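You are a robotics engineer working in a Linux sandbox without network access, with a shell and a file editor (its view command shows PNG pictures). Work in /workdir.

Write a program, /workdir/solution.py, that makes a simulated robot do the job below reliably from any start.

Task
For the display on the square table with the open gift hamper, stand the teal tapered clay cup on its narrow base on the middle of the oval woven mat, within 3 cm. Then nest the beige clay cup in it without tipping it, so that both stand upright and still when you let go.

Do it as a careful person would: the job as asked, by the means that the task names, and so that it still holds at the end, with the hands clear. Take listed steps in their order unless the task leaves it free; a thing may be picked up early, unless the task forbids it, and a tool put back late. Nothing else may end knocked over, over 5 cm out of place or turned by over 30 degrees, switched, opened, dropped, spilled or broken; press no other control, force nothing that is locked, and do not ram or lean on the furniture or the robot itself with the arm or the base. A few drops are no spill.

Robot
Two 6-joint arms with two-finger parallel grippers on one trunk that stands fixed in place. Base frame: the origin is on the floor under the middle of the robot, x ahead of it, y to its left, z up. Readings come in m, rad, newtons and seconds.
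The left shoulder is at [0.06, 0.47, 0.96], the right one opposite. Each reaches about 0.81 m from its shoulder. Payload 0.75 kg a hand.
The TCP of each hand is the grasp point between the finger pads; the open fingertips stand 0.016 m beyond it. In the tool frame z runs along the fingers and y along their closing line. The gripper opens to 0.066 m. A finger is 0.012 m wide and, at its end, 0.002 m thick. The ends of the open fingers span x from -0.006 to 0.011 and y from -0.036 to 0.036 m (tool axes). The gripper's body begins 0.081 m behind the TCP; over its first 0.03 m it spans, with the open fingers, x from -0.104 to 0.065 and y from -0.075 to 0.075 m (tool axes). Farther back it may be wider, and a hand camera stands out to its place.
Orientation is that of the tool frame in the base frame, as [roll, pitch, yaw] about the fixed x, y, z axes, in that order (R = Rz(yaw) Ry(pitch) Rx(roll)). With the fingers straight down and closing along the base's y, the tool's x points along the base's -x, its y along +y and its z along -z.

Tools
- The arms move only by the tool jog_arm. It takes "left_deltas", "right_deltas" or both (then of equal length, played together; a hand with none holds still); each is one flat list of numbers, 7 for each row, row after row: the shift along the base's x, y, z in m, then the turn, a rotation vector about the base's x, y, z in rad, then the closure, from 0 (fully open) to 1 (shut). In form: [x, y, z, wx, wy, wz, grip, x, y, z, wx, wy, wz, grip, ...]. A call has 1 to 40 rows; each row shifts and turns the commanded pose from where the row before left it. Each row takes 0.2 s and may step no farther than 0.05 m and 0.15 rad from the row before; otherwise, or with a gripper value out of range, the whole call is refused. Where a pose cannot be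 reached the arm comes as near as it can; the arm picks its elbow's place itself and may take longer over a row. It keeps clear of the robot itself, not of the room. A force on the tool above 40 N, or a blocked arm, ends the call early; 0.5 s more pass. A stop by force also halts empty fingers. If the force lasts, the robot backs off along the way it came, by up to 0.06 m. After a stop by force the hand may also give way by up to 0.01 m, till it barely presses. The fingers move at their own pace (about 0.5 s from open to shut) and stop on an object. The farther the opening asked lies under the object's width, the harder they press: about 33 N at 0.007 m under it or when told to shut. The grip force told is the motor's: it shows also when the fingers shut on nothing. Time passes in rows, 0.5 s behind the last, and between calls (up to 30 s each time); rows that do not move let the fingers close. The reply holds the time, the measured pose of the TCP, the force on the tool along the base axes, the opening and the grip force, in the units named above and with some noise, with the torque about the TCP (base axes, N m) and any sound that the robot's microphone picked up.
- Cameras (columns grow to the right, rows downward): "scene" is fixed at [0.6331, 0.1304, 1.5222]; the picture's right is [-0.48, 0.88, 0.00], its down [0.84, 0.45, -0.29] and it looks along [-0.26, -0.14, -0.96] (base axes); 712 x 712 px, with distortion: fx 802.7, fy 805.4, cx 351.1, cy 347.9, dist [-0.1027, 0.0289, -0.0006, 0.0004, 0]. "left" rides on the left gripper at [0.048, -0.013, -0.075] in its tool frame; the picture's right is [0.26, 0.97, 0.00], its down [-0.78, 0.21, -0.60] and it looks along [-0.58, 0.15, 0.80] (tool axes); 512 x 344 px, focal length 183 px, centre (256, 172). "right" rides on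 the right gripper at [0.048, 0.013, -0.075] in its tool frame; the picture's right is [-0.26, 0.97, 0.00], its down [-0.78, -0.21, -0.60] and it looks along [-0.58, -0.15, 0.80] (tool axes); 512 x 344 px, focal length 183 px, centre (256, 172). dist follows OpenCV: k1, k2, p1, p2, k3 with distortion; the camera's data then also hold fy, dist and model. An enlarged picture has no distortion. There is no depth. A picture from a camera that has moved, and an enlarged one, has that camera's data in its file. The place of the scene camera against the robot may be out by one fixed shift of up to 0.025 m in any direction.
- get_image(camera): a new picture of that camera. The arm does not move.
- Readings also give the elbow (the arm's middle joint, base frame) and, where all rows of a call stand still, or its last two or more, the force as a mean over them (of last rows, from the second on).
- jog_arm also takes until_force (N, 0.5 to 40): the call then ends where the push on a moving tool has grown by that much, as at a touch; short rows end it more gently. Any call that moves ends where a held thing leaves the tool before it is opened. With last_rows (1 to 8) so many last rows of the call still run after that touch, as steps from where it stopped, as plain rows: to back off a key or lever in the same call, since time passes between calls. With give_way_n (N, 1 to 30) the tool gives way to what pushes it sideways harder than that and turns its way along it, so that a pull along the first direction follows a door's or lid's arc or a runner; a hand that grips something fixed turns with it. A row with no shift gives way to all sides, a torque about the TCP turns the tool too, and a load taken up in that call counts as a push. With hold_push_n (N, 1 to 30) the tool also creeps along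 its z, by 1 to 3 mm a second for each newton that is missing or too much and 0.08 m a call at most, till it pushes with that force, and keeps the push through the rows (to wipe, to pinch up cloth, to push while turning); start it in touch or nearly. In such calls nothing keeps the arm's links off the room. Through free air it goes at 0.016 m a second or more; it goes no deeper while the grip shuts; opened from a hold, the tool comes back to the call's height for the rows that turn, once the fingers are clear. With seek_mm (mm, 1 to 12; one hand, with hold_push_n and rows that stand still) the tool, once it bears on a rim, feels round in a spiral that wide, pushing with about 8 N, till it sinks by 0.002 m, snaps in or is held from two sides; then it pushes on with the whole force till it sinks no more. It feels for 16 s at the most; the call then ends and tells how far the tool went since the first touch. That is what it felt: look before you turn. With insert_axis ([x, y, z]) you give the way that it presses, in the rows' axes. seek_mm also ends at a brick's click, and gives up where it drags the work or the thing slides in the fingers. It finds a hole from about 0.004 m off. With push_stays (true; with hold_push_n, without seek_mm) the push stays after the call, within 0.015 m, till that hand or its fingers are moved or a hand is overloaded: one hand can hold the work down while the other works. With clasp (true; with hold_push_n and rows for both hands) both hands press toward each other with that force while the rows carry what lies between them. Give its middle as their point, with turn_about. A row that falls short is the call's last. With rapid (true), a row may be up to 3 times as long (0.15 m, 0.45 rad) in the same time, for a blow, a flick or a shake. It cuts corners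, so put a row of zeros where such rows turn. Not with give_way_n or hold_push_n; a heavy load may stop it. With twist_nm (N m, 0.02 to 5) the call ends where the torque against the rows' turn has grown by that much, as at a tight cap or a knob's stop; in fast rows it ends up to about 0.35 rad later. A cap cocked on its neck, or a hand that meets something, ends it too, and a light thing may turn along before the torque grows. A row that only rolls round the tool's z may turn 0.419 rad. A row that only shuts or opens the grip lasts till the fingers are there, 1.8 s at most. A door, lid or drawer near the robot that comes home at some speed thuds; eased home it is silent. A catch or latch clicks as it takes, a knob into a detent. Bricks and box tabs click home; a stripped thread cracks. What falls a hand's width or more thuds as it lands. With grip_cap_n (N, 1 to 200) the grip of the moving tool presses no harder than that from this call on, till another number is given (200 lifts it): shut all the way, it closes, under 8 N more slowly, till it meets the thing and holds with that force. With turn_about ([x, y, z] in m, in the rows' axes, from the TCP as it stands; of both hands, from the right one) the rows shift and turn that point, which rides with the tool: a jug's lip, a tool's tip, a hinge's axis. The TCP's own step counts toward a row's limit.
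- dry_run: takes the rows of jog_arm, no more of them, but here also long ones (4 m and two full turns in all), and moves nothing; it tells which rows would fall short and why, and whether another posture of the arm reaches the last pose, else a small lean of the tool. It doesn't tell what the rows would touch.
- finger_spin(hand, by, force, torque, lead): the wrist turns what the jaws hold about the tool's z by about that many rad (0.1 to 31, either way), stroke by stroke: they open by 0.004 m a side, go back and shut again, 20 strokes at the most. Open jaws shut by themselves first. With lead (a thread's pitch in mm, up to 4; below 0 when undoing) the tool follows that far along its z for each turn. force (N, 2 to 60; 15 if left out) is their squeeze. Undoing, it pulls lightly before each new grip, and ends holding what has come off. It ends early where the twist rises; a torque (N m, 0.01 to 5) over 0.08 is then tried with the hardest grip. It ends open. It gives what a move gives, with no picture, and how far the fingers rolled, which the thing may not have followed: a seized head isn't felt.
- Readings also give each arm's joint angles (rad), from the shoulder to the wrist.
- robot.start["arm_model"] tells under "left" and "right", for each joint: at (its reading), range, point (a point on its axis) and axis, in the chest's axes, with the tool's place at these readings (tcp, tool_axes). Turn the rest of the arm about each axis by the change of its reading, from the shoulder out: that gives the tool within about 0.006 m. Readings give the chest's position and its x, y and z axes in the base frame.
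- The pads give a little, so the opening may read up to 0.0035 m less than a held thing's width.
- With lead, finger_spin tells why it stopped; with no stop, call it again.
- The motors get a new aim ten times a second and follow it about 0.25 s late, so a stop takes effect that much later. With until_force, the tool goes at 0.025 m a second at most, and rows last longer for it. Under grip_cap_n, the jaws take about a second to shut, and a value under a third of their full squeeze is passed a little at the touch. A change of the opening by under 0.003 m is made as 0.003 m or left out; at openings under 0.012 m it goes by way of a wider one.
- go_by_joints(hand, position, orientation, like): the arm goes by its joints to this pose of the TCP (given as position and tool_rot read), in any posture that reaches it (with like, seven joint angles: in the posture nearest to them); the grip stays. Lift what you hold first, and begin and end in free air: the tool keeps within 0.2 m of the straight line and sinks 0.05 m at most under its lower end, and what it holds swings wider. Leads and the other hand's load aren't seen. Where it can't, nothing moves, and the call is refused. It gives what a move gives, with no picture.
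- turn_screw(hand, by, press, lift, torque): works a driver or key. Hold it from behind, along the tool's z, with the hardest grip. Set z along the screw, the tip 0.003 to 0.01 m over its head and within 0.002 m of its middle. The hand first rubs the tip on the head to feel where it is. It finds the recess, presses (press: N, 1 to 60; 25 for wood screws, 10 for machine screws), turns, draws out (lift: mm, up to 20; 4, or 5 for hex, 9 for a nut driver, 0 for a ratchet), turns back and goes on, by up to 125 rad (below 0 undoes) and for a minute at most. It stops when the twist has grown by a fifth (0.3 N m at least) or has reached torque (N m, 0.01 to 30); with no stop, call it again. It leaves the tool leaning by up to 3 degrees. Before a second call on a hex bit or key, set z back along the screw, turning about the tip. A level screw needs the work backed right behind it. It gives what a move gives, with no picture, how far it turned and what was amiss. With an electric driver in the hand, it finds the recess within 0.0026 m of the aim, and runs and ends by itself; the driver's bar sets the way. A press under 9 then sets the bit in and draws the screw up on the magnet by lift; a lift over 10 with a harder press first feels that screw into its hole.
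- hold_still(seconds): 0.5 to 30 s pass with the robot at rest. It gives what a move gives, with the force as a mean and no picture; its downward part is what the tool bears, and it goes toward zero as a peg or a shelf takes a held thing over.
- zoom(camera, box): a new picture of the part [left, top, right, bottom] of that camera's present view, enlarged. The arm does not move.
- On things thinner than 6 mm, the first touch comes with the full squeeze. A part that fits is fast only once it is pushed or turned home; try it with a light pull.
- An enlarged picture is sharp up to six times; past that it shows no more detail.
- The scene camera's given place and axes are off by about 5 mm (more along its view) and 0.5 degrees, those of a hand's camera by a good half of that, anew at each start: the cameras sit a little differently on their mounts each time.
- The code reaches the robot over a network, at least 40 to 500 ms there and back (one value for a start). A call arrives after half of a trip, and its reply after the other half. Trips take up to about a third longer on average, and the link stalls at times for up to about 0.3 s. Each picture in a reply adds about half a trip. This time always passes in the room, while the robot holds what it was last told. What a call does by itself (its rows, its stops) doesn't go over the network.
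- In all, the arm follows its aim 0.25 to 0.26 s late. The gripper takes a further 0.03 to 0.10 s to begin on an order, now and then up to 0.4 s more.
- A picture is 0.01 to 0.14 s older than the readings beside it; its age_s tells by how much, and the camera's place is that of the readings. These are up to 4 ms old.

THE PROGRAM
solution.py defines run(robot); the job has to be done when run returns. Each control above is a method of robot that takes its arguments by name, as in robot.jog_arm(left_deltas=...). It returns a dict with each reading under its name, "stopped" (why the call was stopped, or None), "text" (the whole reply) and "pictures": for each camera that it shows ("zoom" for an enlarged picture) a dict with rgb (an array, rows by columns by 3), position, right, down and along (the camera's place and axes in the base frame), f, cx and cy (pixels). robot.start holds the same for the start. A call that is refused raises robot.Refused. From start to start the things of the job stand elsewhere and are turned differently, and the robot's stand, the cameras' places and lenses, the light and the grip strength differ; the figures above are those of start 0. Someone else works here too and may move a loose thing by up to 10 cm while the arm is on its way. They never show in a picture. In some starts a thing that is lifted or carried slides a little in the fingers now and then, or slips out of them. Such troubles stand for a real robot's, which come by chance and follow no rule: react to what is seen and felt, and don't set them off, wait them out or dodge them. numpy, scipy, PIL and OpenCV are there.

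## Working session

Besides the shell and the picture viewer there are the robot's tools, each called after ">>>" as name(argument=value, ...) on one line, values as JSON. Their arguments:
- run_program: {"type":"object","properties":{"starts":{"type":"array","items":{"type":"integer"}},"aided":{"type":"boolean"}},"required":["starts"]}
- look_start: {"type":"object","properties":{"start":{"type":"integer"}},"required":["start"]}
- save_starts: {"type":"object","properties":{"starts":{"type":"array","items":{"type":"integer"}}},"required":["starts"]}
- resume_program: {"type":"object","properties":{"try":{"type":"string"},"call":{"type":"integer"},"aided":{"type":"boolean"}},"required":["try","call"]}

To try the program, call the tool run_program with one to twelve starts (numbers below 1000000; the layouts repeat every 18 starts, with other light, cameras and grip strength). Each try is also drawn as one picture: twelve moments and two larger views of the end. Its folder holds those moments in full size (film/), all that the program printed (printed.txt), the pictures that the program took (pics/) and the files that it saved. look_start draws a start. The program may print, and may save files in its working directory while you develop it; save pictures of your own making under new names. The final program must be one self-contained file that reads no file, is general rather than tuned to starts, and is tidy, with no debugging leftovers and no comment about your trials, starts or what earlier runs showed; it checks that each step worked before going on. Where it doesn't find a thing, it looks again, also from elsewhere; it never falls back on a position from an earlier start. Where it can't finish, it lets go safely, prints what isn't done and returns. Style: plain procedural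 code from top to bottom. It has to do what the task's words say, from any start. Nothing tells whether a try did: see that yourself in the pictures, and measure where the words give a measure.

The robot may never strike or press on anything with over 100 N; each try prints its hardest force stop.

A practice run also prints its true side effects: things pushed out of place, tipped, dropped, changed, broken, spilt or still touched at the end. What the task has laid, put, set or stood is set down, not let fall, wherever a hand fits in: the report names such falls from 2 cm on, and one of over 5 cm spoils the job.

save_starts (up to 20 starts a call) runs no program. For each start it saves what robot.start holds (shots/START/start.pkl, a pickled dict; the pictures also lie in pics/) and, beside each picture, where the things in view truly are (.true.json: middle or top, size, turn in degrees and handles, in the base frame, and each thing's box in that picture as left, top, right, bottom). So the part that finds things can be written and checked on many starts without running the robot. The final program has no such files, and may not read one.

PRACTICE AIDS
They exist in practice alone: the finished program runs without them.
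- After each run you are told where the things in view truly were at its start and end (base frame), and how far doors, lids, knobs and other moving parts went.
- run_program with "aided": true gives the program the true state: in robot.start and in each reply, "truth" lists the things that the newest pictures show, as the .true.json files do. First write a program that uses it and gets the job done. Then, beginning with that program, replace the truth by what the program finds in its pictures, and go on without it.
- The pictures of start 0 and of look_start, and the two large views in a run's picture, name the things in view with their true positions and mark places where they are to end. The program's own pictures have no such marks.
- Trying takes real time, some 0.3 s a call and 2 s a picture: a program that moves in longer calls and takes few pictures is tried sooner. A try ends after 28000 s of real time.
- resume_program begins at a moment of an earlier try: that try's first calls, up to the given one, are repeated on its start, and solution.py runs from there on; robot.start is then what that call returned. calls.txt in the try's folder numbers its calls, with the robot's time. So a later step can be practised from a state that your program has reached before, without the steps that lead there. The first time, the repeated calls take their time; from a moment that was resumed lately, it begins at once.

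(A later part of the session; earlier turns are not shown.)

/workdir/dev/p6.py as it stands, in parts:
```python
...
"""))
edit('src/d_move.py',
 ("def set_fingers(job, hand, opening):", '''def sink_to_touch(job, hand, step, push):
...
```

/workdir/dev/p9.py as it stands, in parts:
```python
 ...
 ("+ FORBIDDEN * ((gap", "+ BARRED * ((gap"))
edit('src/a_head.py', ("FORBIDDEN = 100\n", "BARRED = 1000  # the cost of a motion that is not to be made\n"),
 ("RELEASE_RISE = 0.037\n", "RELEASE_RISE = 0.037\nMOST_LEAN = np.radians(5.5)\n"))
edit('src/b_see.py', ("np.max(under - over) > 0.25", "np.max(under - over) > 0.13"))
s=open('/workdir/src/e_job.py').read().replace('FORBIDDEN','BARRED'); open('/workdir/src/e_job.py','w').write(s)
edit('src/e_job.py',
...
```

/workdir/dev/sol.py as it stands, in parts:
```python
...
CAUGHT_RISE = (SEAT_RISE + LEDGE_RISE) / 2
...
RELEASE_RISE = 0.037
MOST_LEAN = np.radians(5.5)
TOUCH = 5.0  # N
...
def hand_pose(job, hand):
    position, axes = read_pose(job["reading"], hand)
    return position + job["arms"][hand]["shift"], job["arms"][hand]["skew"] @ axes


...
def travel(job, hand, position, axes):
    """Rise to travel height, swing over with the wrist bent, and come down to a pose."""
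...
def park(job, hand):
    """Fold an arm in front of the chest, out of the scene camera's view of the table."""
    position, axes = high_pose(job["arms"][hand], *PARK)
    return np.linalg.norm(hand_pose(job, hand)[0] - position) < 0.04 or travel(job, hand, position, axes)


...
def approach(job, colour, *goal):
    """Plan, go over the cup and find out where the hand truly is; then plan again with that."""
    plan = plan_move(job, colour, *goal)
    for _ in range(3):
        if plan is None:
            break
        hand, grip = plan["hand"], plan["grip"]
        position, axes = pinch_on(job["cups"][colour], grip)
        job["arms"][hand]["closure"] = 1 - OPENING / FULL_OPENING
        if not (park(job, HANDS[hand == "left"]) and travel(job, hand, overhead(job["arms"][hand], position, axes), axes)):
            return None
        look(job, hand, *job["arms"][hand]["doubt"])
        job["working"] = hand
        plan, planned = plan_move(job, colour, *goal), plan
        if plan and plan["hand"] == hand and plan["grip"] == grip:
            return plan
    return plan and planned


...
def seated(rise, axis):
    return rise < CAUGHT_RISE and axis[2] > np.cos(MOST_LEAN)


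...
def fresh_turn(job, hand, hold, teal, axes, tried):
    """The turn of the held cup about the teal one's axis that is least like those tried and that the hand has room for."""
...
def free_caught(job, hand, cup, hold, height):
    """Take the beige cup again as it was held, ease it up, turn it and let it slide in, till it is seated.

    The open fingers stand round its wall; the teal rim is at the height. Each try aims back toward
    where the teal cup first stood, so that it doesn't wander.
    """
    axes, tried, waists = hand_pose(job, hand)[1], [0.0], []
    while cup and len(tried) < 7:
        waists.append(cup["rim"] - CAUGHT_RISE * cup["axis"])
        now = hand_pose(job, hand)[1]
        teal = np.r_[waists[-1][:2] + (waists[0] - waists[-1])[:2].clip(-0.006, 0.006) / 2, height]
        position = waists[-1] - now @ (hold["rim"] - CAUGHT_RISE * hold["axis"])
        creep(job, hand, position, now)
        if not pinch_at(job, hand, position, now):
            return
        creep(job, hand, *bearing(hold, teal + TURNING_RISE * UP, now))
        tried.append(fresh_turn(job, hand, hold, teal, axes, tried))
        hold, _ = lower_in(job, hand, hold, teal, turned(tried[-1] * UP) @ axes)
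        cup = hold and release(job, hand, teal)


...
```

```bash
cd /workdir && grep -v "    look" runs/021_start105/log.txt | sed -n '28,72p' | cut -c1-200; grep -h survey runs/021_start105/log.txt | cut -c1-260
```

```text
#18 get_image left
    spot teal near rim [0.5538 0.2184 0.7073] moved [-0.4  0.4 -0.6] tilt [-0.2  1.1] val 0.82 seen 0.80 sharp 1.07 tint 0.26
#19 32.0s l 3 rows d=[ -1.   1. -30.] -> [0.5522, 0.24, 0.6921] err [ 1.  2. -1.] deg [ 0. -0.  0.] F [-13.7, 9.4, 9.0] w 0.0439/0N 
#20 32.7s l 1 rows d=[-1. -2.  0.] -> [0.5522, 0.2375, 0.6924] err [ 1. -0.  0.] deg [-0. -0.  0.] F [-13.8, 9.9, 8.1] w 0.0439/0N 
#21 get_image left
    spot teal near rim [0.5542 0.2188 0.7071] moved [ 0.5  0.4 -0.1] tilt [0.2 1.2] val 0.78 seen 0.71 sharp 1.01 tint 0.24
  ** teal:l21
#22 34.1s l 1 rows d=[-0.  1. -4.] -> [0.5532, 0.2351, 0.6902] err [ 1. -3.  2.] deg [-0. -0. -0.] F [-6.4, 2.6, 6.1] w 0.0439/0N 
#23 35.0s l 1 rows d=[-1.  3. -2.] -> [0.552, 0.2367, 0.6882] err [-0. -2. -0.] deg [-0. -0. -0.] F [-10.4, 5.8, 6.4] w 0.0439/0N 
#24 36.3s l 2 rows d=[0. 0. 0.] -> [0.551, 0.2378, 0.687] err [-1.  1. -1.] deg [0. 0. 0.] F [-6.8, 3.2, 7.0] w 0.0061/28N 
#25 37.3s l 2 rows d=[-0. -0. 28.] -> [0.5464, 0.2406, 0.6944] err [ -4.   3. -21.] deg [ 1.  1. -0.] F [16.2, -8.6, -13.3] w 0.0058/28N 
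#26 38.2s l 2 rows d=[ 4. -3. 21.] -> [0.551, 0.238, 0.7148] err [ 0.  0. -0.] deg [-0.  0.  0.] F [15.1, -8.3, -11.5] w 0.0058/28N 
#27 get_image left
    spot teal held rim [0.5567 0.2199 0.7239] moved [ 1.9  0.7 -4.8] tilt [-3.2 -0.9] val 0.39 seen 0.45 sharp 1.04 tint 0.22
#28 41.1s l 8 rows d=[-58. -97.   7.] -> [0.4964, 0.1439, 0.7352] err [ 3.  3. 13.] deg [-0. -1. -0.] F [-10.3, 10.6, 0.5] w 0.0054/28N 
#29 42.0s l 2 rows d=[ -3.  -3. -13.] -> [0.4953, 0.1396, 0.7277] err [ 2. -2.  6.] deg [-0. -1.  0.] F [-13.4, 15.9, 3.3] w 0.0054/28N 
#30 42.8s l 1 rows d=[-2.  2. -6.] -> [0.4941, 0.1405, 0.7242] err [ 1. -1.  2.] deg [ 0. -0.  0.] F [-4.5, 4.3, 4.3] w 0.0054/28N 
#31 get_image left
    spot teal held rim [0.5001 0.1235 0.7298] moved [ 0.4  1.6 -1.5] tilt [-2.1  0.3] val 0.67 seen 0.45 sharp 1.17 tint 0.33
#32 44.2s l 1 rows d=[-1. -1.  6.] -> [0.4916, 0.141, 0.7267] err [-1.  1. -4.] deg [-0.  1. -0.] F [-14.5, 14.3, 4.2] w 0.0054/29N 
#33 get_image left
    spot teal held rim [0.4973 0.1239 0.7315] moved [-0.2  0.2  0.1] tilt [-0.4  0.3] val 0.65 seen 0.45 sharp 1.19 tint 0.34
#34 46.5s l 6 rows d=[-52. -86.   4.] -> [0.4422, 0.0566, 0.7317] err [2. 1. 1.] deg [ 1. -1.  0.] F [-12.7, 18.7, 6.1] w 0.0054/28N 
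#35 get_image left
    spot teal held rim [0.4362 0.0368 0.736 ] moved [ 0.3 -0.2  0. ] tilt [ 1.5 -1.3] val 0.53 seen 0.45 sharp 1.18 tint 0.39
#36 48.2s l 2 rows d=[  3.  -0. -12.] -> [0.4421, 0.0548, 0.7211] err [-3. -1.  1.] deg [-0.  0. -0.] F [-9.5, 10.9, 5.4] w 0.0054/28N 
#37 48.9s l 1 rows d=[ 3.  1. -1.] -> [0.4442, 0.0561, 0.7185] err [-1. -0. -2.] deg [ 0.  0. -0.] F [-13.7, 17.4, 4.9] w 0.0054/28N 
#38 49.7s l 1 rows d=[ 1.  0. -7.] -> [0.4451, 0.0569, 0.7102] err [-0.  1. -1.] deg [ 0.  0. -0.] F [-12.7, 16.6, 7.3] w 0.0054/28N 
#39 52.0s l 36 rows d=[  0.   0. -43.] -> [0.4461, 0.056, 0.7021] err [ 1. -1. 35.] deg [-0.  0.  0.] F [2.7, -4.3, -1.1] w 0.0054/28N stopped in row 9 (left hand): the force on the tool changed by as
#40 get_image left
    SETDOWN aim [0.4391 0.0366 0.707 ] high 0.1
  ** d+0
#41 53.2s l 2 rows d=[0. 0. 0.] -> [0.4464, 0.0561, 0.7021] err [0. 0. 0.] deg [-0. -0. -0.] F [3.5, -6.6, -1.6] w 0.0306/0N 
#42 54.6s l 4 rows d=[-0. -0. 50.] -> [0.4452, 0.0573, 0.7387] err [ -1.   1. -13.] deg [ 0.  0. -0.] F [13.0, -16.8, -8.9] w 0.0306/0N 
#43 55.3s l 1 rows d=[ 1. -1. 13.] -> [0.445, 0.0572, 0.7498] err [-1.  1. -2.] deg [ 1.  0. -0.] F [5.5, -7.3, -8.2] w 0.0306/0N 
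#44 56.5s l 2 rows d=[0. 0. 0.] -> [0.4455, 0.0571, 0.7506] err [ 1. -0.  1.] deg [-0.  0.  0.] F [6.7, -8.9, -9.4] w 0.0445/0N 
#45 62.1s l 25 rows d=[-309.  127.  230.] -> [0.1442, 0.1783, 0.9969] err [ 8. -5. 16.] deg [-0.  2.  1.] F [1.7, 0.0, -9.1] w 0.0445/0N 
#46 get_image scene
#47 zoom scene
    spot teal mapping rim [0.4525 0.0284 0.718 ] moved [-2.3 -0.7  2. ] tilt [ 0.1 -0.2] val 0.93 seen 1.00 sharp 1.20 tint 0.78
#48 zoom scene
    spot beige mapping rim [ 0.4699 -0.1507  0.738 ] moved [ 3.2  0.2 22. ] tilt [ 0.5 -0.8] val 0.79 seen 1.00 sharp 1.31 tint 0.56
  ** S
    survey {'hamper': [0.678, 0.005, -1.784], 'carton': [0.545, -0.207, 0.642], 'holder': [0.382, -0.06, 0.0], 'mat': [0.438, 0.036, 0.779]} {'teal': [0.451, 0.028, 0.707], 'beige': [0.466, -0.156, 0.
    plan teal ('cost 0.72', 'left', (1.0), array([ 28., -96.]), 'turn -6', [[0.451, 0.028, 0.735], [0.451, 0.028, 0.735], [0.438, 0.036, 0.735]])
    survey {'hamper': [0.678, 0.005, -1.784], 'mat': [0.439, 0.037, 0.757], 'carton': [0.545, -0.207, 0.641], 'holder': [0.382, -0.06, 0.0]} {'teal': [0.562, 0.213, 0.701], 'beige': [0.466, -0.156, 0.701]} {'hamper': (-1.7837714395651703), 'room': (0.784167492
    survey {'hamper': [0.678, 0.005, -1.784], 'carton': [0.545, -0.207, 0.642], 'holder': [0.382, -0.06, 0.0], 'mat': [0.438, 0.036, 0.779]} {'teal': [0.451, 0.028, 0.707], 'beige': [0.466, -0.156, 0.701]} {'hamper': (-1.783982964521715), 'room': (0.7821841119
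    survey {'hamper': [0.678, 0.005, -1.783], 'carton': [0.545, -0.207, 0.648], 'holder': [0.382, -0.06, 0.0], 'mat': [0.439, 0.036, 0.774]} {'teal': [0.437, 0.034, 0.707], 'beige': [0.466, -0.156, 0.701]} {'hamper': (-1.7830372633501144), 'room': (0.779949186
    survey {'hamper': [0.678, 0.005, -1.783], 'carton': [0.545, -0.207, 0.641], 'holder': [0.382, -0.06, 0.0], 'mat': [0.438, 0.035, 0.78]} {'beige': [0.438, 0.042, 0.746], 'teal': [0.438, 0.042, 0.707]} {'hamper': (-1.7831713318010636), 'room': (0.78567961327
```

```bash
cd /workdir && cat > dev/p10.py <<'EOF'
import re
def sub(path, old, new):
    s = open(path).read(); assert s.count(old) == 1, (path, old, s.count(old)); open(path, "w").write(s.replace(old, new))
sub("src/a_head.py", "MOST_LEAN = np.radians(5.5)", "MOST_LEAN = np.radians(4.5)")
sub("src/e_job.py", '''    """Take the beige cup again as it was held, ease it up, turn it and let it slide in, till it is seated.

    The open fingers stand round its wall; the teal rim is at the height. Each try aims back toward
    where the teal cup first stood, so that it doesn't wander.
    """''', '''    """Take the beige cup again as it was held, ease it up, turn it and let it slide in, till it is seated.

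    The open fingers stand round its wall; the teal rim is at the height. A cup that only leans is first
    tried unturned. Each try aims back toward where the teal cup first stood, so that it doesn't wander.
    """''')
sub("src/e_job.py", '''        tried.append(fresh_turn(job, hand, hold, teal, axes, tried))
''', '''        fits = cup["rim"][2] < height + CAUGHT_RISE and tried.count(tried[-1]) < 2
        tried.append(tried[-1] if fits else fresh_turn(job, hand, hold, teal, axes, tried))
''')
sub("src/d_move.py", '''    return np.linalg.norm(hand_pose(job, hand)[0] - position) < 0.04 or travel(job, hand, position, axes)
''', '''    for _ in range(3):
        if np.linalg.norm(hand_pose(job, hand)[0] - position) < 0.04 or travel(job, hand, position, axes):
            return True
    return False
''')
EOF
python dev/p10.py && bash dev/build.sh dev/shim.py && python - <<'EOF'
import ast,re
s=open('/workdir/dev/sol.py').read()
t=ast.parse(s)
names=[]
for n in t.body:
    if isinstance(n,ast.FunctionDef): names.append(n.name)
    elif isinstance(n,ast.Assign): names+= [x.id for x in n.targets]
for n in names:
    c=len(re.findall(r'\b'+n+r'\b',s))
    if c<2: print('unused',n)
print(len(s.splitlines()), max(map(len,s.splitlines())))
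EOF
python -m pyflakes dev/sol.py 2>&1 | head
```

```text
1313 132
python3.13: No module named pyflakes
```

>>> run_program(starts=[132,133,134,135,136,137,138,139,140,141,142,143])

```text
start 132: the program ran to its end; ended at 562 s after 464 calls; force stops 0; side effects: none; picture: runs/022_start132/film.png
truly, at the start (base frame, m): clay cup middle [0.3, 0.709, 0.661], turned -90.0 degrees; oval woven mat middle [0.318, 0.487, 0.623], turned -90.0 degrees; clay cup middle [0.468, 0.373, 0.661], turned 66.0 degrees; agarbatti stick middle [0.345, 0.39, 0.712], turned -90.0 degrees; incense holder middle [0.345, 0.381, 0.641], turned -90.0 degrees; snack jar middle [0.519, 0.528, 0.726], turned -101.0 degrees; incense box middle [0.565, 0.394, 0.737], turned -98.0 degrees; snack jar middle [0.441, 0.629, 0.718], turned -117.0 degrees; snack jar middle [0.397, 0.694, 0.717], turned -125.0 degrees; spice jar middle [0.526, 0.601, 0.725], turned -109.0 degrees; incense box middle [0.507, 0.66, 0.756], turned -70.0 degrees
truly, at the end (base frame, m): clay cup middle [0.309, 0.486, 0.667], turned -139.0 degrees; oval woven mat middle [0.318, 0.487, 0.623], turned -90.0 degrees; clay cup middle [0.309, 0.486, 0.701], turned 113.0 degrees; agarbatti stick middle [0.345, 0.39, 0.712], turned -90.0 degrees; incense holder middle [0.345, 0.381, 0.641], turned -90.0 degrees
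Done: the cups stand nested on the middle of the mat.
S teal:l28 d-0 S beige:l14 in42 rel44/3° in39 rel37/4° S rise 40.5/9.1° rise 41.0/9.5° beige:l7 in42 rel44/3° in41 rel42/4° in42 rel42/2° in42 rel43/2° in42 rel44/2° in42 rel43/2° S rise 43.0/1.8° beige:l14 in39 rel39/2° S rise 40.5/2.8° rise 40.5/3.1° beige:l14 in42 rel43/2° in41 rel42/1° in38 rel32/1° S rise 32.0/0.8° | 562s 464 calls cpu 65

start 133: the program ran to its end; ended at 179 s after 159 calls; force stops 2, the hardest at 40 N; side effects: none; picture: runs/022_start133/film.png
truly, at the start (base frame, m): clay cup middle [0.573, 0.219, 0.661], turned -135.0 degrees; oval woven mat middle [0.428, 0.05, 0.623], turned -135.0 degrees; clay cup middle [0.473, -0.135, 0.661], turned 128.0 degrees; agarbatti stick middle [0.379, -0.038, 0.712], turned -135.0 degrees; incense holder middle [0.373, -0.044, 0.641], turned -135.0 degrees; incense box middle [0.537, -0.191, 0.737], turned -143.0 degrees; snack jar middle [0.6, -0.063, 0.726], turned -146.0 degrees; snack jar middle [0.631, 0.14, 0.717], turned -170.0 degrees; snack jar middle [0.616, 0.063, 0.718], turned -162.0 degrees; spice jar middle [0.656, -0.017, 0.725], turned -154.0 degrees; snack jar middle [0.695, 0.106, 0.736], turned -178.0 degrees; incense box middle [0.685, 0.038, 0.756], turned -115.0 degrees; hamper insert middle [0.643, 0.027, 0.654], turned -102.0 degrees
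truly, at the end (base frame, m): clay cup middle [0.443, 0.065, 0.667], turned -119.0 degrees; oval woven mat middle [0.429, 0.05, 0.623], turned -135.0 degrees; clay cup middle [0.443, 0.066, 0.702], turned 133.0 degrees; agarbatti stick middle [0.379, -0.038, 0.712], turned -135.0 degrees
Done: the cups stand nested on the middle of the mat.
S teal:l21 d+3 S beige:r14 #67 slide-7 in47 rel46/2° #104!stopped in row 1 (right hand): the force on the to in44 rel43/4° #131!stopped in row 1 (right hand): the force on the to #134 slide+7 in50 rel37/2° S rise 34.0/2.6° | 179s 159 calls cpu 30

start 134: the program ran to its end; ended at 183 s after 150 calls; force stops 0; side effects: none; picture: runs/022_start134/film.png
truly, at the start (base frame, m): clay cup middle [0.597, 0.167, 0.661], turned -135.0 degrees; oval woven mat middle [0.453, -0.003, 0.623], turned -135.0 degrees; clay cup middle [0.49, -0.189, 0.661], turned -66.0 degrees; agarbatti stick middle [0.403, -0.091, 0.712], turned -135.0 degrees; incense holder middle [0.397, -0.097, 0.641], turned -135.0 degrees; incense box middle [0.561, -0.243, 0.737], turned -143.0 degrees; snack jar middle [0.624, -0.116, 0.726], turned -146.0 degrees; snack jar middle [0.655, 0.087, 0.717], turned -170.0 degrees; snack jar middle [0.641, 0.011, 0.718], turned -162.0 degrees; spice jar middle [0.68, -0.069, 0.725], turned -154.0 degrees; snack jar middle [0.719, 0.053, 0.736], turned -178.0 degrees; incense box middle [0.709, -0.014, 0.756], turned -115.0 degrees
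truly, at the end (base frame, m): clay cup middle [0.458, 0.0, 0.667], turned -135.0 degrees; oval woven mat middle [0.453, -0.003, 0.623], turned -135.0 degrees; clay cup middle [0.458, 0.0, 0.701], turned -63.0 degrees; agarbatti stick middle [0.403, -0.09, 0.712], turned -135.0 degrees
Done: the cups stand nested on the middle of the mat.
S teal:l28 d+0 S beige:r14 lost S beige:r7 in43 rel43/2° in40 rel32/0° S rise 33.5/0.4° | 183s 150 calls cpu 34

start 135: the program ran to its end; ended at 384 s after 257 calls; force stops 0; side effects: none; picture: runs/022_start135/film.png
truly, at the start (base frame, m): clay cup middle [0.621, 0.222, 0.661], turned 128.0 degrees; oval woven mat middle [0.468, 0.018, 0.623], turned -135.0 degrees; clay cup middle [0.511, -0.187, 0.661], turned -135.0 degrees; agarbatti stick middle [0.419, -0.069, 0.712], turned -135.0 degrees; incense box middle [0.577, -0.222, 0.737], turned -143.0 degrees; incense holder middle [0.412, -0.076, 0.641], turned -135.0 degrees; snack jar middle [0.639, -0.094, 0.726], turned -146.0 degrees; snack jar middle [0.656, 0.032, 0.718], turned -162.0 degrees; spice jar middle [0.695, -0.048, 0.725], turned -154.0 degrees; incense box middle [0.724, 0.007, 0.756], turned -115.0 degrees; hamper insert middle [0.682, -0.004, 0.654], turned -102.0 degrees; snack jar middle [0.67, 0.109, 0.717], turned -170.0 degrees; hamper box middle [0.709, -0.01, 0.672], turned -102.0 degrees; hamper lid middle [0.797, -0.029, 0.763], turned -102.0 degrees; snack jar middle [0.735, 0.075, 0.736], turned -178.0 degrees
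truly, at the end (base frame, m): clay cup middle [0.475, 0.023, 0.667], turned 119.0 degrees; oval woven mat middle [0.468, 0.018, 0.623], turned -135.0 degrees; clay cup middle [0.475, 0.023, 0.701], turned 155.0 degrees; agarbatti stick middle [0.419, -0.07, 0.712], turned -135.0 degrees
Done: the cups stand nested on the middle of the mat.
S teal:l28 lost S teal:l21 d+5 S beige:r28 #81!stopped in row 6 (right hand): the held thing left S beige:r28 in43 rel43/2° #156 slide+6 in43 rel42/1° in44 rel43/2° in47 rel33/0° S rise 33.5/0.7° | 384s 257 calls cpu 43

start 136: the program ran to its end; ended at 157 s after 137 calls; force stops 0; side effects: none; picture: runs/022_start136/film.png
truly, at the start (base frame, m): clay cup middle [0.599, 0.204, 0.661], turned 128.0 degrees; oval woven mat middle [0.465, 0.015, 0.623], turned -135.0 degrees; clay cup middle [0.511, -0.162, 0.661], turned -29.0 degrees; agarbatti stick middle [0.415, -0.073, 0.712], turned -135.0 degrees; incense box middle [0.573, -0.226, 0.737], turned -143.0 degrees; incense holder middle [0.409, -0.079, 0.641], turned -135.0 degrees; snack jar middle [0.636, -0.098, 0.726], turned -146.0 degrees; snack jar middle [0.667, 0.105, 0.717], turned -170.0 degrees
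truly, at the end (base frame, m): clay cup middle [0.468, 0.007, 0.667], turned 105.0 degrees; oval woven mat middle [0.465, 0.015, 0.623], turned -135.0 degrees; clay cup middle [0.468, 0.007, 0.701], turned -111.0 degrees; agarbatti stick middle [0.415, -0.073, 0.712], turned -135.0 degrees
Done: the cups stand nested on the middle of the mat.
S teal:l28 d+6 S beige:r21 in45 rel45/2° in40 rel33/1° S rise 33.0/1.1° | 157s 137 calls cpu 31

start 137: the program ran to its end; ended at 153 s after 114 calls; force stops 0; side effects: none; picture: runs/022_start137/film.png
truly, at the start (base frame, m): clay cup middle [0.61, 0.206, 0.661], turned 59.0 degrees; oval woven mat middle [0.465, 0.015, 0.623], turned -135.0 degrees; clay cup middle [0.484, -0.179, 0.661], turned 150.0 degrees; agarbatti stick middle [0.415, -0.073, 0.712], turned -135.0 degrees; incense box middle [0.573, -0.226, 0.737], turned -143.0 degrees; incense holder middle [0.409, -0.079, 0.641], turned -135.0 degrees; snack jar middle [0.636, -0.098, 0.726], turned -146.0 degrees; spice jar middle [0.692, -0.052, 0.725], turned -154.0 degrees; snack jar middle [0.653, 0.028, 0.718], turned -162.0 degrees; incense box middle [0.721, 0.004, 0.756], turned -115.0 degrees; snack jar middle [0.667, 0.105, 0.717], turned -170.0 degrees; hamper insert middle [0.679, -0.008, 0.654], turned -102.0 degrees; hamper lid middle [0.794, -0.032, 0.763], turned -102.0 degrees
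truly, at the end (base frame, m): clay cup middle [0.469, 0.015, 0.667], turned 38.0 degrees; oval woven mat middle [0.465, 0.015, 0.623], turned -135.0 degrees; clay cup middle [0.469, 0.015, 0.703], turned -178.0 degrees; agarbatti stick middle [0.415, -0.073, 0.712], turned -135.0 degrees
Done: the cups stand nested on the middle of the mat.
S teal:l28 d+2 S beige:r28 lost S beige:r28 in40 rel34/3° S rise 35.5/3.2° | 153s 114 calls cpu 35

start 138: the program ran to its end; ended at 142 s after 106 calls; force stops 0; side effects: none; picture: runs/022_start138/film.png
truly, at the start (base frame, m): clay cup middle [0.571, 0.192, 0.661], turned -135.0 degrees; oval woven mat middle [0.427, 0.023, 0.623], turned -135.0 degrees; clay cup middle [0.453, -0.169, 0.661], turned -130.0 degrees; agarbatti stick middle [0.378, -0.065, 0.712], turned -135.0 degrees; incense box middle [0.536, -0.218, 0.737], turned -143.0 degrees; snack jar middle [0.629, 0.113, 0.717], turned -170.0 degrees; incense holder middle [0.371, -0.071, 0.641], turned -135.0 degrees; snack jar middle [0.598, -0.09, 0.726], turned -146.0 degrees; snack jar middle [0.694, 0.079, 0.736], turned -178.0 degrees; snack jar middle [0.615, 0.036, 0.718], turned -162.0 degrees; incense box middle [0.683, 0.011, 0.756], turned -115.0 degrees; spice jar middle [0.654, -0.044, 0.725], turned -154.0 degrees
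truly, at the end (base frame, m): clay cup middle [0.437, 0.027, 0.667], turned -138.0 degrees; oval woven mat middle [0.427, 0.023, 0.623], turned -135.0 degrees; clay cup middle [0.437, 0.027, 0.702], turned -138.0 degrees; agarbatti stick middle [0.378, -0.065, 0.712], turned -135.0 degrees
Done: the cups stand nested on the middle of the mat.
S teal:l21 d+5 S beige:r14 #64 slide-12 #74 slide-7 in34 rel33/0° S rise 33.5/1.1° | 142s 106 calls cpu 27

start 139: the program ran to its end; ended at 510 s after 403 calls; force stops 0; side effects: none; picture: runs/022_start139/film.png
truly, at the start (base frame, m): clay cup middle [0.579, 0.226, 0.661], turned -135.0 degrees; oval woven mat middle [0.435, 0.056, 0.623], turned -135.0 degrees; clay cup middle [0.45, -0.146, 0.661], turned 124.0 degrees; agarbatti stick middle [0.385, -0.032, 0.712], turned -135.0 degrees; incense box middle [0.544, -0.185, 0.737], turned -143.0 degrees; incense holder middle [0.379, -0.038, 0.641], turned -135.0 degrees; snack jar middle [0.606, -0.057, 0.726], turned -146.0 degrees; snack jar middle [0.637, 0.146, 0.717], turned -170.0 degrees; snack jar middle [0.623, 0.069, 0.718], turned -162.0 degrees; spice jar middle [0.662, -0.011, 0.725], turned -154.0 degrees; incense box middle [0.691, 0.045, 0.756], turned -115.0 degrees; snack jar middle [0.701, 0.112, 0.736], turned -178.0 degrees
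truly, at the end (base frame, m): clay cup middle [0.44, 0.049, 0.667], turned -174.0 degrees; oval woven mat middle [0.435, 0.057, 0.623], turned -135.0 degrees; clay cup middle [0.44, 0.049, 0.701], turned -174.0 degrees; agarbatti stick middle [0.385, -0.031, 0.712], turned -135.0 degrees
Done: the cups stand nested on the middle of the mat.
S teal:l21 lost S teal:l21 #46 slide-11 d+2 S beige:r-14 in49 rel42/4° in45 rel42/4° in42 #196 no-beige-released relNone S beige:r21 d-1 S teal:l21 #281 slide-10 d+1 S beige:r28 #325 slide-13 in43 rel43/2° in37 rel33/0° S rise 33.0/0.4° | 510s 403 calls cpu 72

start 140: the program ran to its end; ended at 213 s after 132 calls; force stops 0; side effects: none; picture: runs/022_start140/film.png
truly, at the start (base frame, m): clay cup middle [0.576, 0.223, 0.661], turned 54.0 degrees; oval woven mat middle [0.426, 0.024, 0.623], turned -135.0 degrees; clay cup middle [0.462, -0.148, 0.661], turned -45.0 degrees; agarbatti stick middle [0.376, -0.064, 0.712], turned -135.0 degrees; incense box middle [0.535, -0.216, 0.737], turned -143.0 degrees; snack jar middle [0.628, 0.114, 0.717], turned -170.0 degrees; incense holder middle [0.37, -0.07, 0.641], turned -135.0 degrees; snack jar middle [0.597, -0.089, 0.726], turned -146.0 degrees; snack jar middle [0.614, 0.038, 0.718], turned -162.0 degrees; snack jar middle [0.692, 0.08, 0.736], turned -178.0 degrees; incense box middle [0.682, 0.013, 0.756], turned -115.0 degrees; spice jar middle [0.653, -0.042, 0.725], turned -154.0 degrees
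truly, at the end (base frame, m): clay cup middle [0.436, 0.033, 0.667], turned 64.0 degrees; oval woven mat middle [0.426, 0.024, 0.623], turned -135.0 degrees; clay cup middle [0.436, 0.033, 0.701], turned -116.0 degrees; agarbatti stick middle [0.376, -0.063, 0.712], turned -135.0 degrees
Done: the cups stand nested on the middle of the mat.
S teal:l14 d+6 S beige:r28 in47 rel46/4° in38 rel35/1° S rise 33.0/0.8° | 213s 132 calls cpu 29

start 141: the program ran to its end; ended at 177 s after 135 calls; force stops 0; side effects: none; picture: runs/022_start141/film.png
truly, at the start (base frame, m): clay cup middle [0.555, 0.197, 0.661], turned 34.0 degrees; oval woven mat middle [0.431, 0.019, 0.623], turned -135.0 degrees; clay cup middle [0.461, -0.17, 0.661], turned 94.0 degrees; agarbatti stick middle [0.381, -0.069, 0.712], turned -135.0 degrees; incense box middle [0.54, -0.221, 0.737], turned -143.0 degrees; snack jar middle [0.602, -0.094, 0.726], turned -146.0 degrees; incense holder middle [0.375, -0.075, 0.641], turned -135.0 degrees; snack jar middle [0.633, 0.109, 0.717], turned -170.0 degrees; snack jar middle [0.619, 0.033, 0.718], turned -162.0 degrees; spice jar middle [0.658, -0.047, 0.725], turned -154.0 degrees; incense box middle [0.687, 0.008, 0.756], turned -115.0 degrees; snack jar middle [0.697, 0.075, 0.736], turned -178.0 degrees; hamper insert middle [0.645, -0.003, 0.654], turned -102.0 degrees; hamper lid middle [0.76, -0.028, 0.763], turned -102.0 degrees; hamper box middle [0.671, -0.009, 0.672], turned -102.0 degrees; display table middle [0.582, -0.047, 0.31], turned -135.0 degrees
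truly, at the end (base frame, m): clay cup middle [0.439, 0.019, 0.667], turned 21.0 degrees; oval woven mat middle [0.431, 0.019, 0.623], turned -135.0 degrees; clay cup middle [0.439, 0.019, 0.701], turned 129.0 degrees; agarbatti stick middle [0.381, -0.069, 0.712], turned -135.0 degrees; incense holder middle [0.375, -0.075, 0.641], turned -135.0 degrees
Done: the cups stand nested on the middle of the mat.
S teal:l21 d+1 S beige:r21 #66 slide-18 #69 slide-14 #70!stopped in row 1 (right hand): the held thing left S beige:r21 in47 rel32/0° S rise 33.5/1.0° | 177s 135 calls cpu 36

start 142: the program ran to its end; ended at 162 s after 115 calls; force stops 0; side effects: none; picture: runs/022_start142/film.png
truly, at the start (base frame, m): clay cup middle [0.621, 0.197, 0.661], turned -135.0 degrees; oval woven mat middle [0.477, 0.027, 0.623], turned -135.0 degrees; clay cup middle [0.491, -0.177, 0.661], turned -49.0 degrees; agarbatti stick middle [0.427, -0.061, 0.712], turned -135.0 degrees; incense box middle [0.586, -0.213, 0.737], turned -143.0 degrees; incense holder middle [0.421, -0.067, 0.641], turned -135.0 degrees; snack jar middle [0.648, -0.086, 0.726], turned -146.0 degrees; snack jar middle [0.679, 0.117, 0.717], turned -170.0 degrees; snack jar middle [0.665, 0.041, 0.718], turned -162.0 degrees; spice jar middle [0.704, -0.039, 0.725], turned -154.0 degrees; incense box middle [0.733, 0.016, 0.756], turned -115.0 degrees; snack jar middle [0.743, 0.083, 0.736], turned -178.0 degrees
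truly, at the end (base frame, m): clay cup middle [0.479, 0.025, 0.667], turned -148.0 degrees; oval woven mat middle [0.477, 0.027, 0.623], turned -135.0 degrees; clay cup middle [0.479, 0.025, 0.703], turned -112.0 degrees; agarbatti stick middle [0.427, -0.061, 0.712], turned -135.0 degrees
Done: the cups stand nested on the middle of the mat.
S teal:l28 lost S teal:l28 d+0 S beige:r28 in42 rel37/3° S rise 35.5/3.6° | 161s 115 calls cpu 32

start 143: the program ran to its end; ended at 333 s after 270 calls; force stops 0; side effects: none; picture: runs/022_start143/film.png
truly, at the start (base frame, m): clay cup middle [0.625, 0.205, 0.661], turned 30.0 degrees; oval woven mat middle [0.496, 0.024, 0.623], turned -135.0 degrees; clay cup middle [0.527, -0.16, 0.661], turned 33.0 degrees; agarbatti stick middle [0.447, -0.064, 0.712], turned -135.0 degrees; incense box middle [0.605, -0.216, 0.737], turned -143.0 degrees; incense holder middle [0.441, -0.07, 0.641], turned -135.0 degrees; snack jar middle [0.668, -0.089, 0.726], turned -146.0 degrees; snack jar middle [0.699, 0.114, 0.717], turned -170.0 degrees; spice jar middle [0.724, -0.042, 0.725], turned -154.0 degrees; snack jar middle [0.684, 0.038, 0.718], turned -162.0 degrees; incense box middle [0.753, 0.013, 0.756], turned -115.0 degrees; snack jar middle [0.763, 0.08, 0.736], turned -178.0 degrees; hamper insert middle [0.71, 0.001, 0.654], turned -102.0 degrees
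truly, at the end (base frame, m): clay cup middle [0.497, 0.011, 0.667], turned 14.0 degrees; oval woven mat middle [0.497, 0.024, 0.623], turned -135.0 degrees; clay cup middle [0.497, 0.011, 0.701], turned -22.0 degrees; agarbatti stick middle [0.447, -0.063, 0.712], turned -135.0 degrees
Done: the cups stand nested on the middle of the mat.
S teal:l28 #25 slide-10 d+3 S beige:r28 in47 rel49/2° in48 rel47/2° in45 rel40/4° S rise 37.5/5.3° rise 34.0/4.6° beige:l21 in36 rel35/0° S rise 33.5/0.3° | 333s 270 calls cpu 40
```

```bash
cd /workdir && ls runs/022_start139 && grep -v "    look" runs/022_start139/log.txt | awk '/^#1[5-9][0-9] /{p=1} /^#20[4-9] /{p=0} p' | cut -c1-190 | tail -75; for s in 133 143 138 140 132; do grep -h "    survey" runs/022_start$s/log.txt | tail -1 | grep -o "'mat': [^]]*]\|'teal': [^]]*]" | tr '\n' ' '; echo $s; done
```

```text
calls.txt
film
film.png
log.pkl
log.txt
pics
printed.txt
solution.py
#150 202.2s r 1 rows d=[-2. -2. -4.] -> [0.4336, 0.0059, 0.7459] err [ 1. -0. -0.] deg [ 0. -0. -0.] F [3.7, 3.7, 2.8] w 0.0046/33N 
#151 203.1s r 1 rows d=[-1.  0. -4.] -> [0.4332, 0.005, 0.7432] err [ 1. -1.  1.] deg [ 0. -0.  0.] F [3.3, 3.2, 4.5] w 0.0046/33N 
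#152 204.0s r 1 rows d=[-1.  1. -4.] -> [0.4308, 0.0035, 0.7357] err [-2. -3. -3.] deg [-1.  0. -0.] F [-14.7, -19.7, 4.7] w 0.0046/33N 
#153 204.9s r 1 rows d=[ 2.  3. -2.] -> [0.4317, 0.0048, 0.7328] err [-1. -1. -0.] deg [-1.  0. -0.] F [-13.6, -18.4, 6.7] w 0.0046/33N 
#154 206.4s r 4 rows d=[  1.   1. -10.] -> [0.4363, 0.0097, 0.7307] err [4. 4. 7.] deg [ 1. -1.  0.] F [0.0, -1.4, 7.8] w 0.0046/33N 
#155 get_image right
    LOWERED aim [0.4289 0.0214 0.7052] high 45.0
  ** in45
#156 208.9s r 2 rows d=[0. 0. 0.] -> [0.4364, 0.0099, 0.7307] err [0. 0. 0.] deg [ 0.  0. -0.] F [-2.8, -2.9, 0.0] w 0.0304/0N 
#157 get_image right
    spot beige released rim [0.4301 0.0198 0.7476] moved [ 1.2 -1.5  2.9] tilt [ 3.7 -0.9] val 0.49 seen 0.70 sharp 0.87 tint 0.86
  ** rel42/4°
#158 210.6s r 1 rows d=[-2. -3. -3.] -> [0.4322, 0.0062, 0.722] err [-2. -1. -6.] deg [-0.  0. -0.] F [7.2, 6.1, 2.1] w 0.0307/0N 
#159 211.5s r 1 rows d=[2. 1. 0.] -> [0.4327, 0.0065, 0.7217] err [-1. -0. -0.] deg [0. 0. 0.] F [-1.5, -2.8, 4.2] w 0.0304/0N 
#160 217.4s r 2 rows d=[0. 0. 0.] -> [0.4336, 0.006, 0.7215] err [ 1. -0. -0.] deg [-0. -0.  0.] F [-0.5, -1.6, 4.5] w 0.0104/33N 
#161 218.4s r 1 rows d=[-0.  1.  4.] -> [0.4308, 0.0047, 0.7221] err [-3. -2. -3.] deg [-0.  0.  0.] F [-15.6, -19.9, 4.3] w 0.0104/33N 
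#162 219.4s r 1 rows d=[3. 2. 4.] -> [0.4341, 0.0066, 0.7261] err [ 1. -0.  0.] deg [-0.  0. -0.] F [-14.1, -19.0, 3.5] w 0.0104/33N 
#163 220.3s r 1 rows d=[-1.  0.  4.] -> [0.4335, 0.0062, 0.7245] err [ 0. -0. -6.] deg [-0.  0.  0.] F [8.4, 10.1, -0.9] w 0.0104/33N 
#164 221.3s r 1 rows d=[-0.  0.  4.] -> [0.4317, 0.0053, 0.7224] err [-2. -1. -6.] deg [-0.  0.  0.] F [9.2, 10.8, -5.4] w 0.0104/33N 
#165 222.2s r 1 rows d=[2. 1. 4.] -> [0.4309, 0.0047, 0.7221] err [-3. -2. -4.] deg [-0.  1.  0.] F [-5.1, -5.7, -5.0] w 0.0104/33N 
#166 223.1s r 1 rows d=[3. 2. 4.] -> [0.4312, 0.005, 0.7224] err [-2. -2. -4.] deg [-0.  1. -0.] F [-3.3, -2.2, -4.9] w 0.0104/34N 
#167 224.0s r 1 rows d=[2. 2. 4.] -> [0.4326, 0.0062, 0.7231] err [-1. -0. -3.] deg [-0.  0. -0.] F [-2.4, -1.8, -6.2] w 0.0104/33N 
#168 224.9s r 1 rows d=[1. 0. 4.] -> [0.4338, 0.0056, 0.7237] err [ 0. -1. -3.] deg [-0. -0.  0.] F [-4.2, -4.5, -7.7] w 0.0104/33N 
#169 225.8s r 1 rows d=[-0.  1.  4.] -> [0.4343, 0.0057, 0.7242] err [ 1. -1. -4.] deg [-0. -0. -0.] F [7.2, 7.7, -12.4] w 0.0104/33N 
#170 226.7s r 1 rows d=[-1.  1.  4.] -> [0.4331, 0.0077, 0.7271] err [-0.  1. -1.] deg [ 0. -0.  0.] F [7.6, 9.2, -13.0] w 0.0104/33N 
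#171 227.6s r 1 rows d=[ 0. -1.  4.] -> [0.4323, 0.0066, 0.7308] err [-1. -0. -0.] deg [-0.  0.  0.] F [6.1, 6.9, -11.7] w 0.0104/33N 
#172 228.5s r 1 rows d=[1. 0. 4.] -> [0.4339, 0.0083, 0.7368] err [0. 2. 2.] deg [ 0.  0. -0.] F [13.4, 17.2, -12.9] w 0.0104/33N 
#173 229.5s r 1 rows d=[-0. -2.  4.] -> [0.4355, 0.0086, 0.7424] err [2. 2. 2.] deg [ 0. -1.  0.] F [17.0, 22.0, -12.6] w 0.0104/33N 
#174 230.6s r 1 rows d=[-2. -2.  4.] -> [0.4339, 0.005, 0.7464] err [ 0. -2.  0.] deg [-0. -0. -0.] F [11.9, 15.6, -11.4] w 0.0104/33N 
#175 231.5s r 1 rows d=[-0.  2.  4.] -> [0.4314, 0.0042, 0.7467] err [-2. -2. -4.] deg [-1.  1. -0.] F [5.3, 7.8, -12.1] w 0.0104/33N 
#176 232.4s r 1 rows d=[2. 2. 4.] -> [0.4319, 0.0051, 0.7481] err [-2. -2. -2.] deg [-0.  0.  0.] F [1.5, 1.4, -10.1] w 0.0104/32N 
#177 233.3s r 1 rows d=[2. 2. 2.] -> [0.4351, 0.0067, 0.7509] err [2. 0. 1.] deg [ 0. -0. -0.] F [6.2, 7.3, -10.8] w 0.0104/33N 
#178 get_image right
#178 no-beige-held
    spot beige slid rim [0.4297 0.0186 0.775 ] moved [-1.7 -3.4  5.1] tilt [ 7.7 -9.4] val 0.53 seen 0.45 sharp 0.79 tint 0.72
#179 236.0s r 4 rows d=[-3.  0. -4.] -> [0.4379, 0.0176, 0.778] err [ 6. 11. 31.] deg [ 3. -2. -0.] F [-20.9, -26.4, 0.6] w 0.0104/33N 
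#180 237.1s r 2 rows d=[ -6. -11.  -4.] -> [0.4305, 0.0065, 0.7676] err [-1. -1. -6.] deg [-0.  0. -0.] F [-8.4, -9.6, -2.5] w 0.0104/33N 
#181 238.0s r 1 rows d=[ 1.  1. -4.] -> [0.4327, 0.0071, 0.7707] err [1. 0. 7.] deg [ 0.  0. -0.] F [-22.6, -26.2, 1.7] w 0.0104/32N 
#182 239.0s r 1 rows d=[-1. -0. -4.] -> [0.4333, 0.008, 0.7702] err [2. 1. 3.] deg [ 0. -0.  0.] F [4.8, 5.5, 2.6] w 0.0104/33N 
#183 239.9s r 1 rows d=[-2. -1. -4.] -> [0.4306, 0.0044, 0.7586] err [-1. -3. -8.] deg [-0.  0. -0.] F [9.1, 10.4, -1.0] w 0.0104/33N 
#184 240.8s r 1 rows d=[ 1.  3. -4.] -> [0.4321, 0.0062, 0.7595] err [ 0. -1.  5.] deg [ 0. -0. -0.] F [-21.4, -27.1, 1.7] w 0.0104/33N 
#185 241.8s r 1 rows d=[-0.  1. -4.] -> [0.4322, 0.0071, 0.7552] err [ 1.  0. -0.] deg [ 0. -0. -0.] F [-22.5, -27.8, 2.1] w 0.0104/33N 
#186 242.7s r 1 rows d=[-1. -0. -4.] -> [0.431, 0.0079, 0.7516] err [-1.  1.  0.] deg [-0.  0.  0.] F [-22.1, -28.0, 1.9] w 0.0104/33N 
#187 243.6s r 1 rows d=[ 1. -1. -4.] -> [0.4316, 0.0084, 0.7479] err [-0.  1.  0.] deg [-0. -0.  0.] F [4.7, 8.0, 1.2] w 0.0104/32N 
#188 244.5s r 1 rows d=[ 0. -1. -4.] -> [0.4302, 0.0069, 0.7408] err [-1. -0. -3.] deg [-0. -0.  0.] F [7.3, 10.6, -0.7] w 0.0104/33N 
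#189 245.4s r 1 rows d=[ 1.  0. -4.] -> [0.4318, 0.0062, 0.7394] err [ 0. -1.  3.] deg [0. 0. 0.] F [-21.2, -24.5, 2.8] w 0.0104/32N 
#190 246.3s r 1 rows d=[-0.  1. -4.] -> [0.4321, 0.0068, 0.735] err [ 0. -0. -0.] deg [0. 0. 0.] F [-20.9, -25.6, 3.7] w 0.0104/33N 
#191 247.3s r 1 rows d=[-0.  0. -3.] -> [0.4333, 0.0068, 0.7351] err [ 2. -0.  3.] deg [ 0. -0. -0.] F [-5.1, -6.6, 3.0] w 0.0104/33N 
#192 248.2s r 1 rows d=[-2.  0. -3.] -> [0.4323, 0.0078, 0.7322] err [1. 1. 0.] deg [ 0. -0. -0.] F [4.0, 5.2, 2.5] w 0.0104/33N 
#193 249.7s r 4 rows d=[ -1.  -1. -10.] -> [0.4334, 0.0052, 0.7262] err [ 2. -2.  4.] deg [ 0. -0. -0.] F [16.1, 18.3, 5.9] w 0.0104/33N 
#194 get_image right
    LOWERED aim [0.4298 0.0219 0.7052] high 41.6
  ** in42
#195 251.3s r 2 rows d=[0. 0. 0.] -> [0.431, 0.0064, 0.7245] err [-2.  1. -2.] deg [ 0. -0.  0.] F [8.2, 9.2, 2.4] w 0.0304/0N 
#196 get_image right
  ** #196 no-beige-released
  ** relNone
#197 253.6s r 4 rows d=[ 0.  0. 50.] -> [0.4259, 0.0006, 0.7478] err [ -5.  -6. -27.] deg [-2.  1.  0.] F [13.2, 16.0, -9.6] w 0.0304/0N 
#198 254.8s r 2 rows d=[ 5.  6. 27.] -> [0.4305, 0.0059, 0.7731] err [-1. -0. -1.] deg [-0.  0.  0.] F [8.8, 10.9, -7.3] w 0.0304/0N 
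#199 256.1s r 2 rows d=[0. 0. 0.] -> [0.4307, 0.0063, 0.7744] err [0. 0. 1.] deg [ 0. -0. -0.] F [-0.2, -1.0, -8.1] w 0.0444/0N 
#200 262.4s r 28 rows d=[-294. -190.  207.] -> [0.1437, -0.1757, 1.0027] err [ 7.  8. 22.] deg [-6. -1.  0.] F [1.0, 1.2, -9.3] w 0.0444/0N 
#201 get_image scene
#202 zoom scene
#202 no-teal-mapping
#203 zoom scene
#203 no-teal-mapping
'mat': [0.444, 0.051, 0.803] 'teal': [0.456, 0.071, 0.707] 133
'mat': [0.501, 0.029, 0.792] 'teal': [0.5, 0.017, 0.707] 143
'mat': [0.428, 0.046, 0.771] 'teal': [0.438, 0.049, 0.707] 138
'mat': [0.414, 0.035, 0.758] 'teal': [0.423, 0.044, 0.707] 140
'mat': [0.328, 0.455, 1.581] 'teal': [0.318, 0.455, 0.707] 132
```

View /workdir/runs/022_start139/film.png

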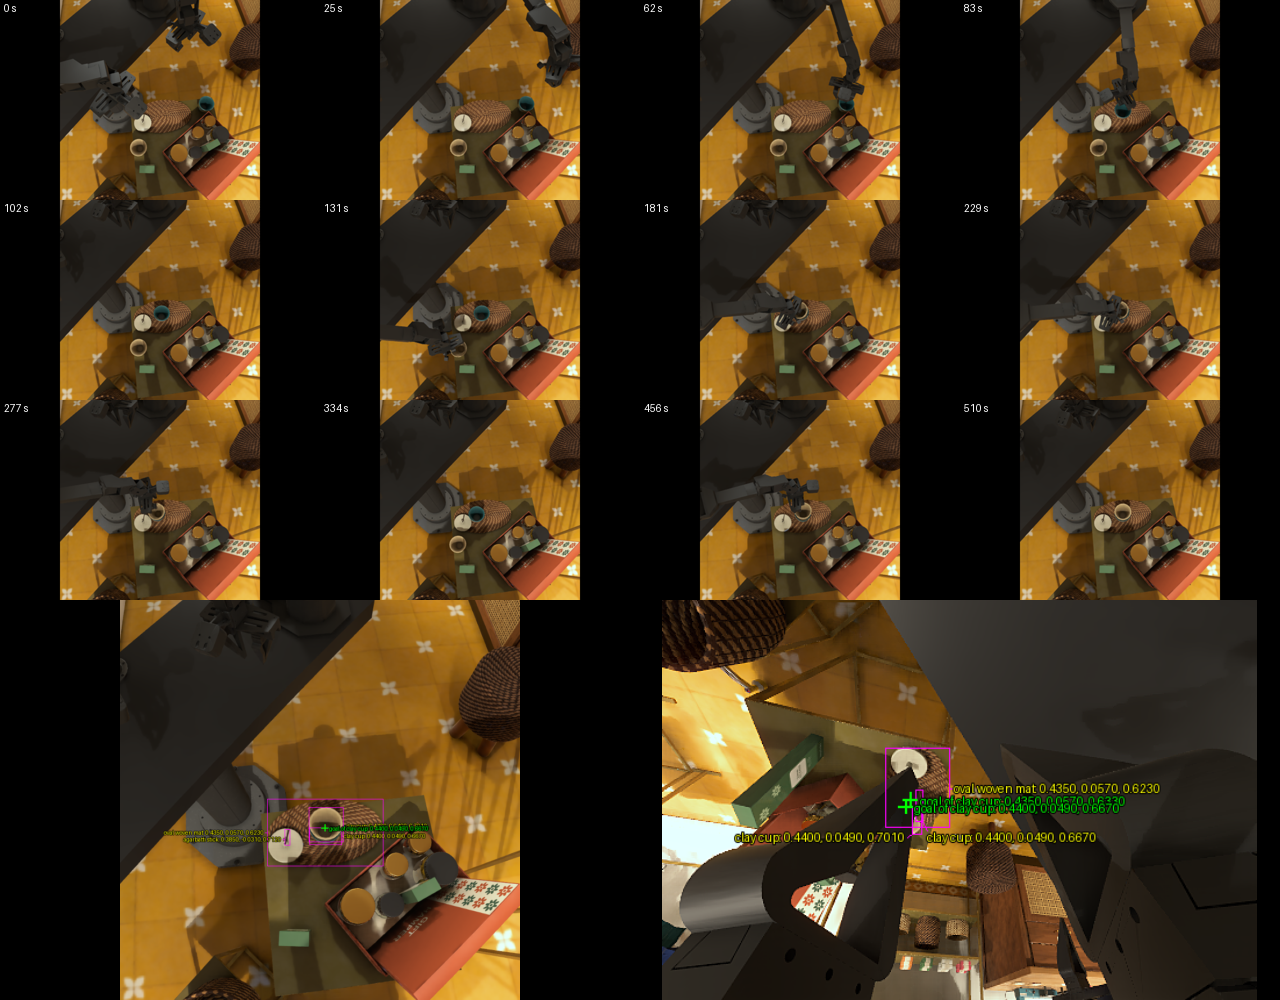

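```bash
cd /workdir && python - <<'EOF'
import glob,re,collections
c=collections.Counter(); big=[]
for f in sorted(glob.glob('runs/01[6-9]_*/log.txt')+glob.glob('runs/02*/log.txt')):
    prev=1
    for l in open(f):
        m=re.search(r' w (0\.\d+)/(\d+)N',l)
        if m:
            w=float(m[1]); 
            if int(m[2])>10 and prev>0.02:
                c[round(w*2000)/2]+=1
                if w>0.0068 or w<0.003: big.append((f[5:18],l[:5],w))
            prev=w
print(sorted(c.items())); print(big)
EOF
grep -v "    look" runs/022_start139/log.txt | awk '/^#1[0-4][0-9] /{p=1} /^#150 /{p=0} p' | grep -E "spot|LOWERED|\*\*|d=\[0. 0. 0.\]" | cut -c1-170
```

```text
[(3.0, 16), (3.5, 28), (4.0, 39), (4.5, 42), (5.0, 39), (5.5, 62), (6.0, 37), (6.5, 17), (7.0, 8), (7.5, 3), (8.0, 2), (8.5, 1), (10.5, 1)]
[('016_start17/l', '#21 2', 0.0077), ('016_start17/l', '#76 1', 0.007), ('017_start22/l', '#136 ', 0.0029), ('017_start27/l', '#156 ', 0.007), ('018_start35/l', '#55 7', 0.0076), ('018_start37/l', '#56 8', 0.0084), ('019_start102/', '#77 1', 0.008), ('019_start104/', '#22 3', 0.0081), ('019_start107/', '#20 4', 0.0074), ('021_start130/', '#20 3', 0.007), ('021_start34/l', '#107 ', 0.0029), ('022_start134/', '#21 3', 0.0071), ('022_start139/', '#160 ', 0.0104), ('022_start139/', '#319 ', 0.007)]
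    spot beige held rim [0.4343 0.0252 0.77  ] moved [-0.  0.  0.] tilt [-0.2 -0.4] val 0.42 seen 0.46 sharp 1.06 tint 0.59
    LOWERED aim [0.4345 0.0253 0.7052] high 48.5
  ** in49
#118 171.8s r 2 rows d=[0. 0. 0.] -> [0.4307, 0.0064, 0.7118] err [ -5.  -7. -23.] deg [-2.  1. -0.] F [2.2, 4.0, 4.6] w 0.0302/0N 
    spot beige released rim [0.4263 0.0198 0.7475] moved [-8.2 -5.5  2.8] tilt [ 2.2 -3.7] val 0.34 seen 0.62 sharp 0.80 tint 0.72
  ** rel42/4°
#133 185.9s r 2 rows d=[0. 0. 0.] -> [0.4296, 0.0086, 0.7314] err [-0.  1.  1.] deg [ 0.  0. -0.] F [7.6, 11.9, -3.7] w 0.0046/33N 
    spot beige held rim [0.4309 0.0226 0.7712] moved [1.4 2.1 0.4] tilt [ 0.9 -3.3] val 0.35 seen 0.48 sharp 0.75 tint 0.71
```

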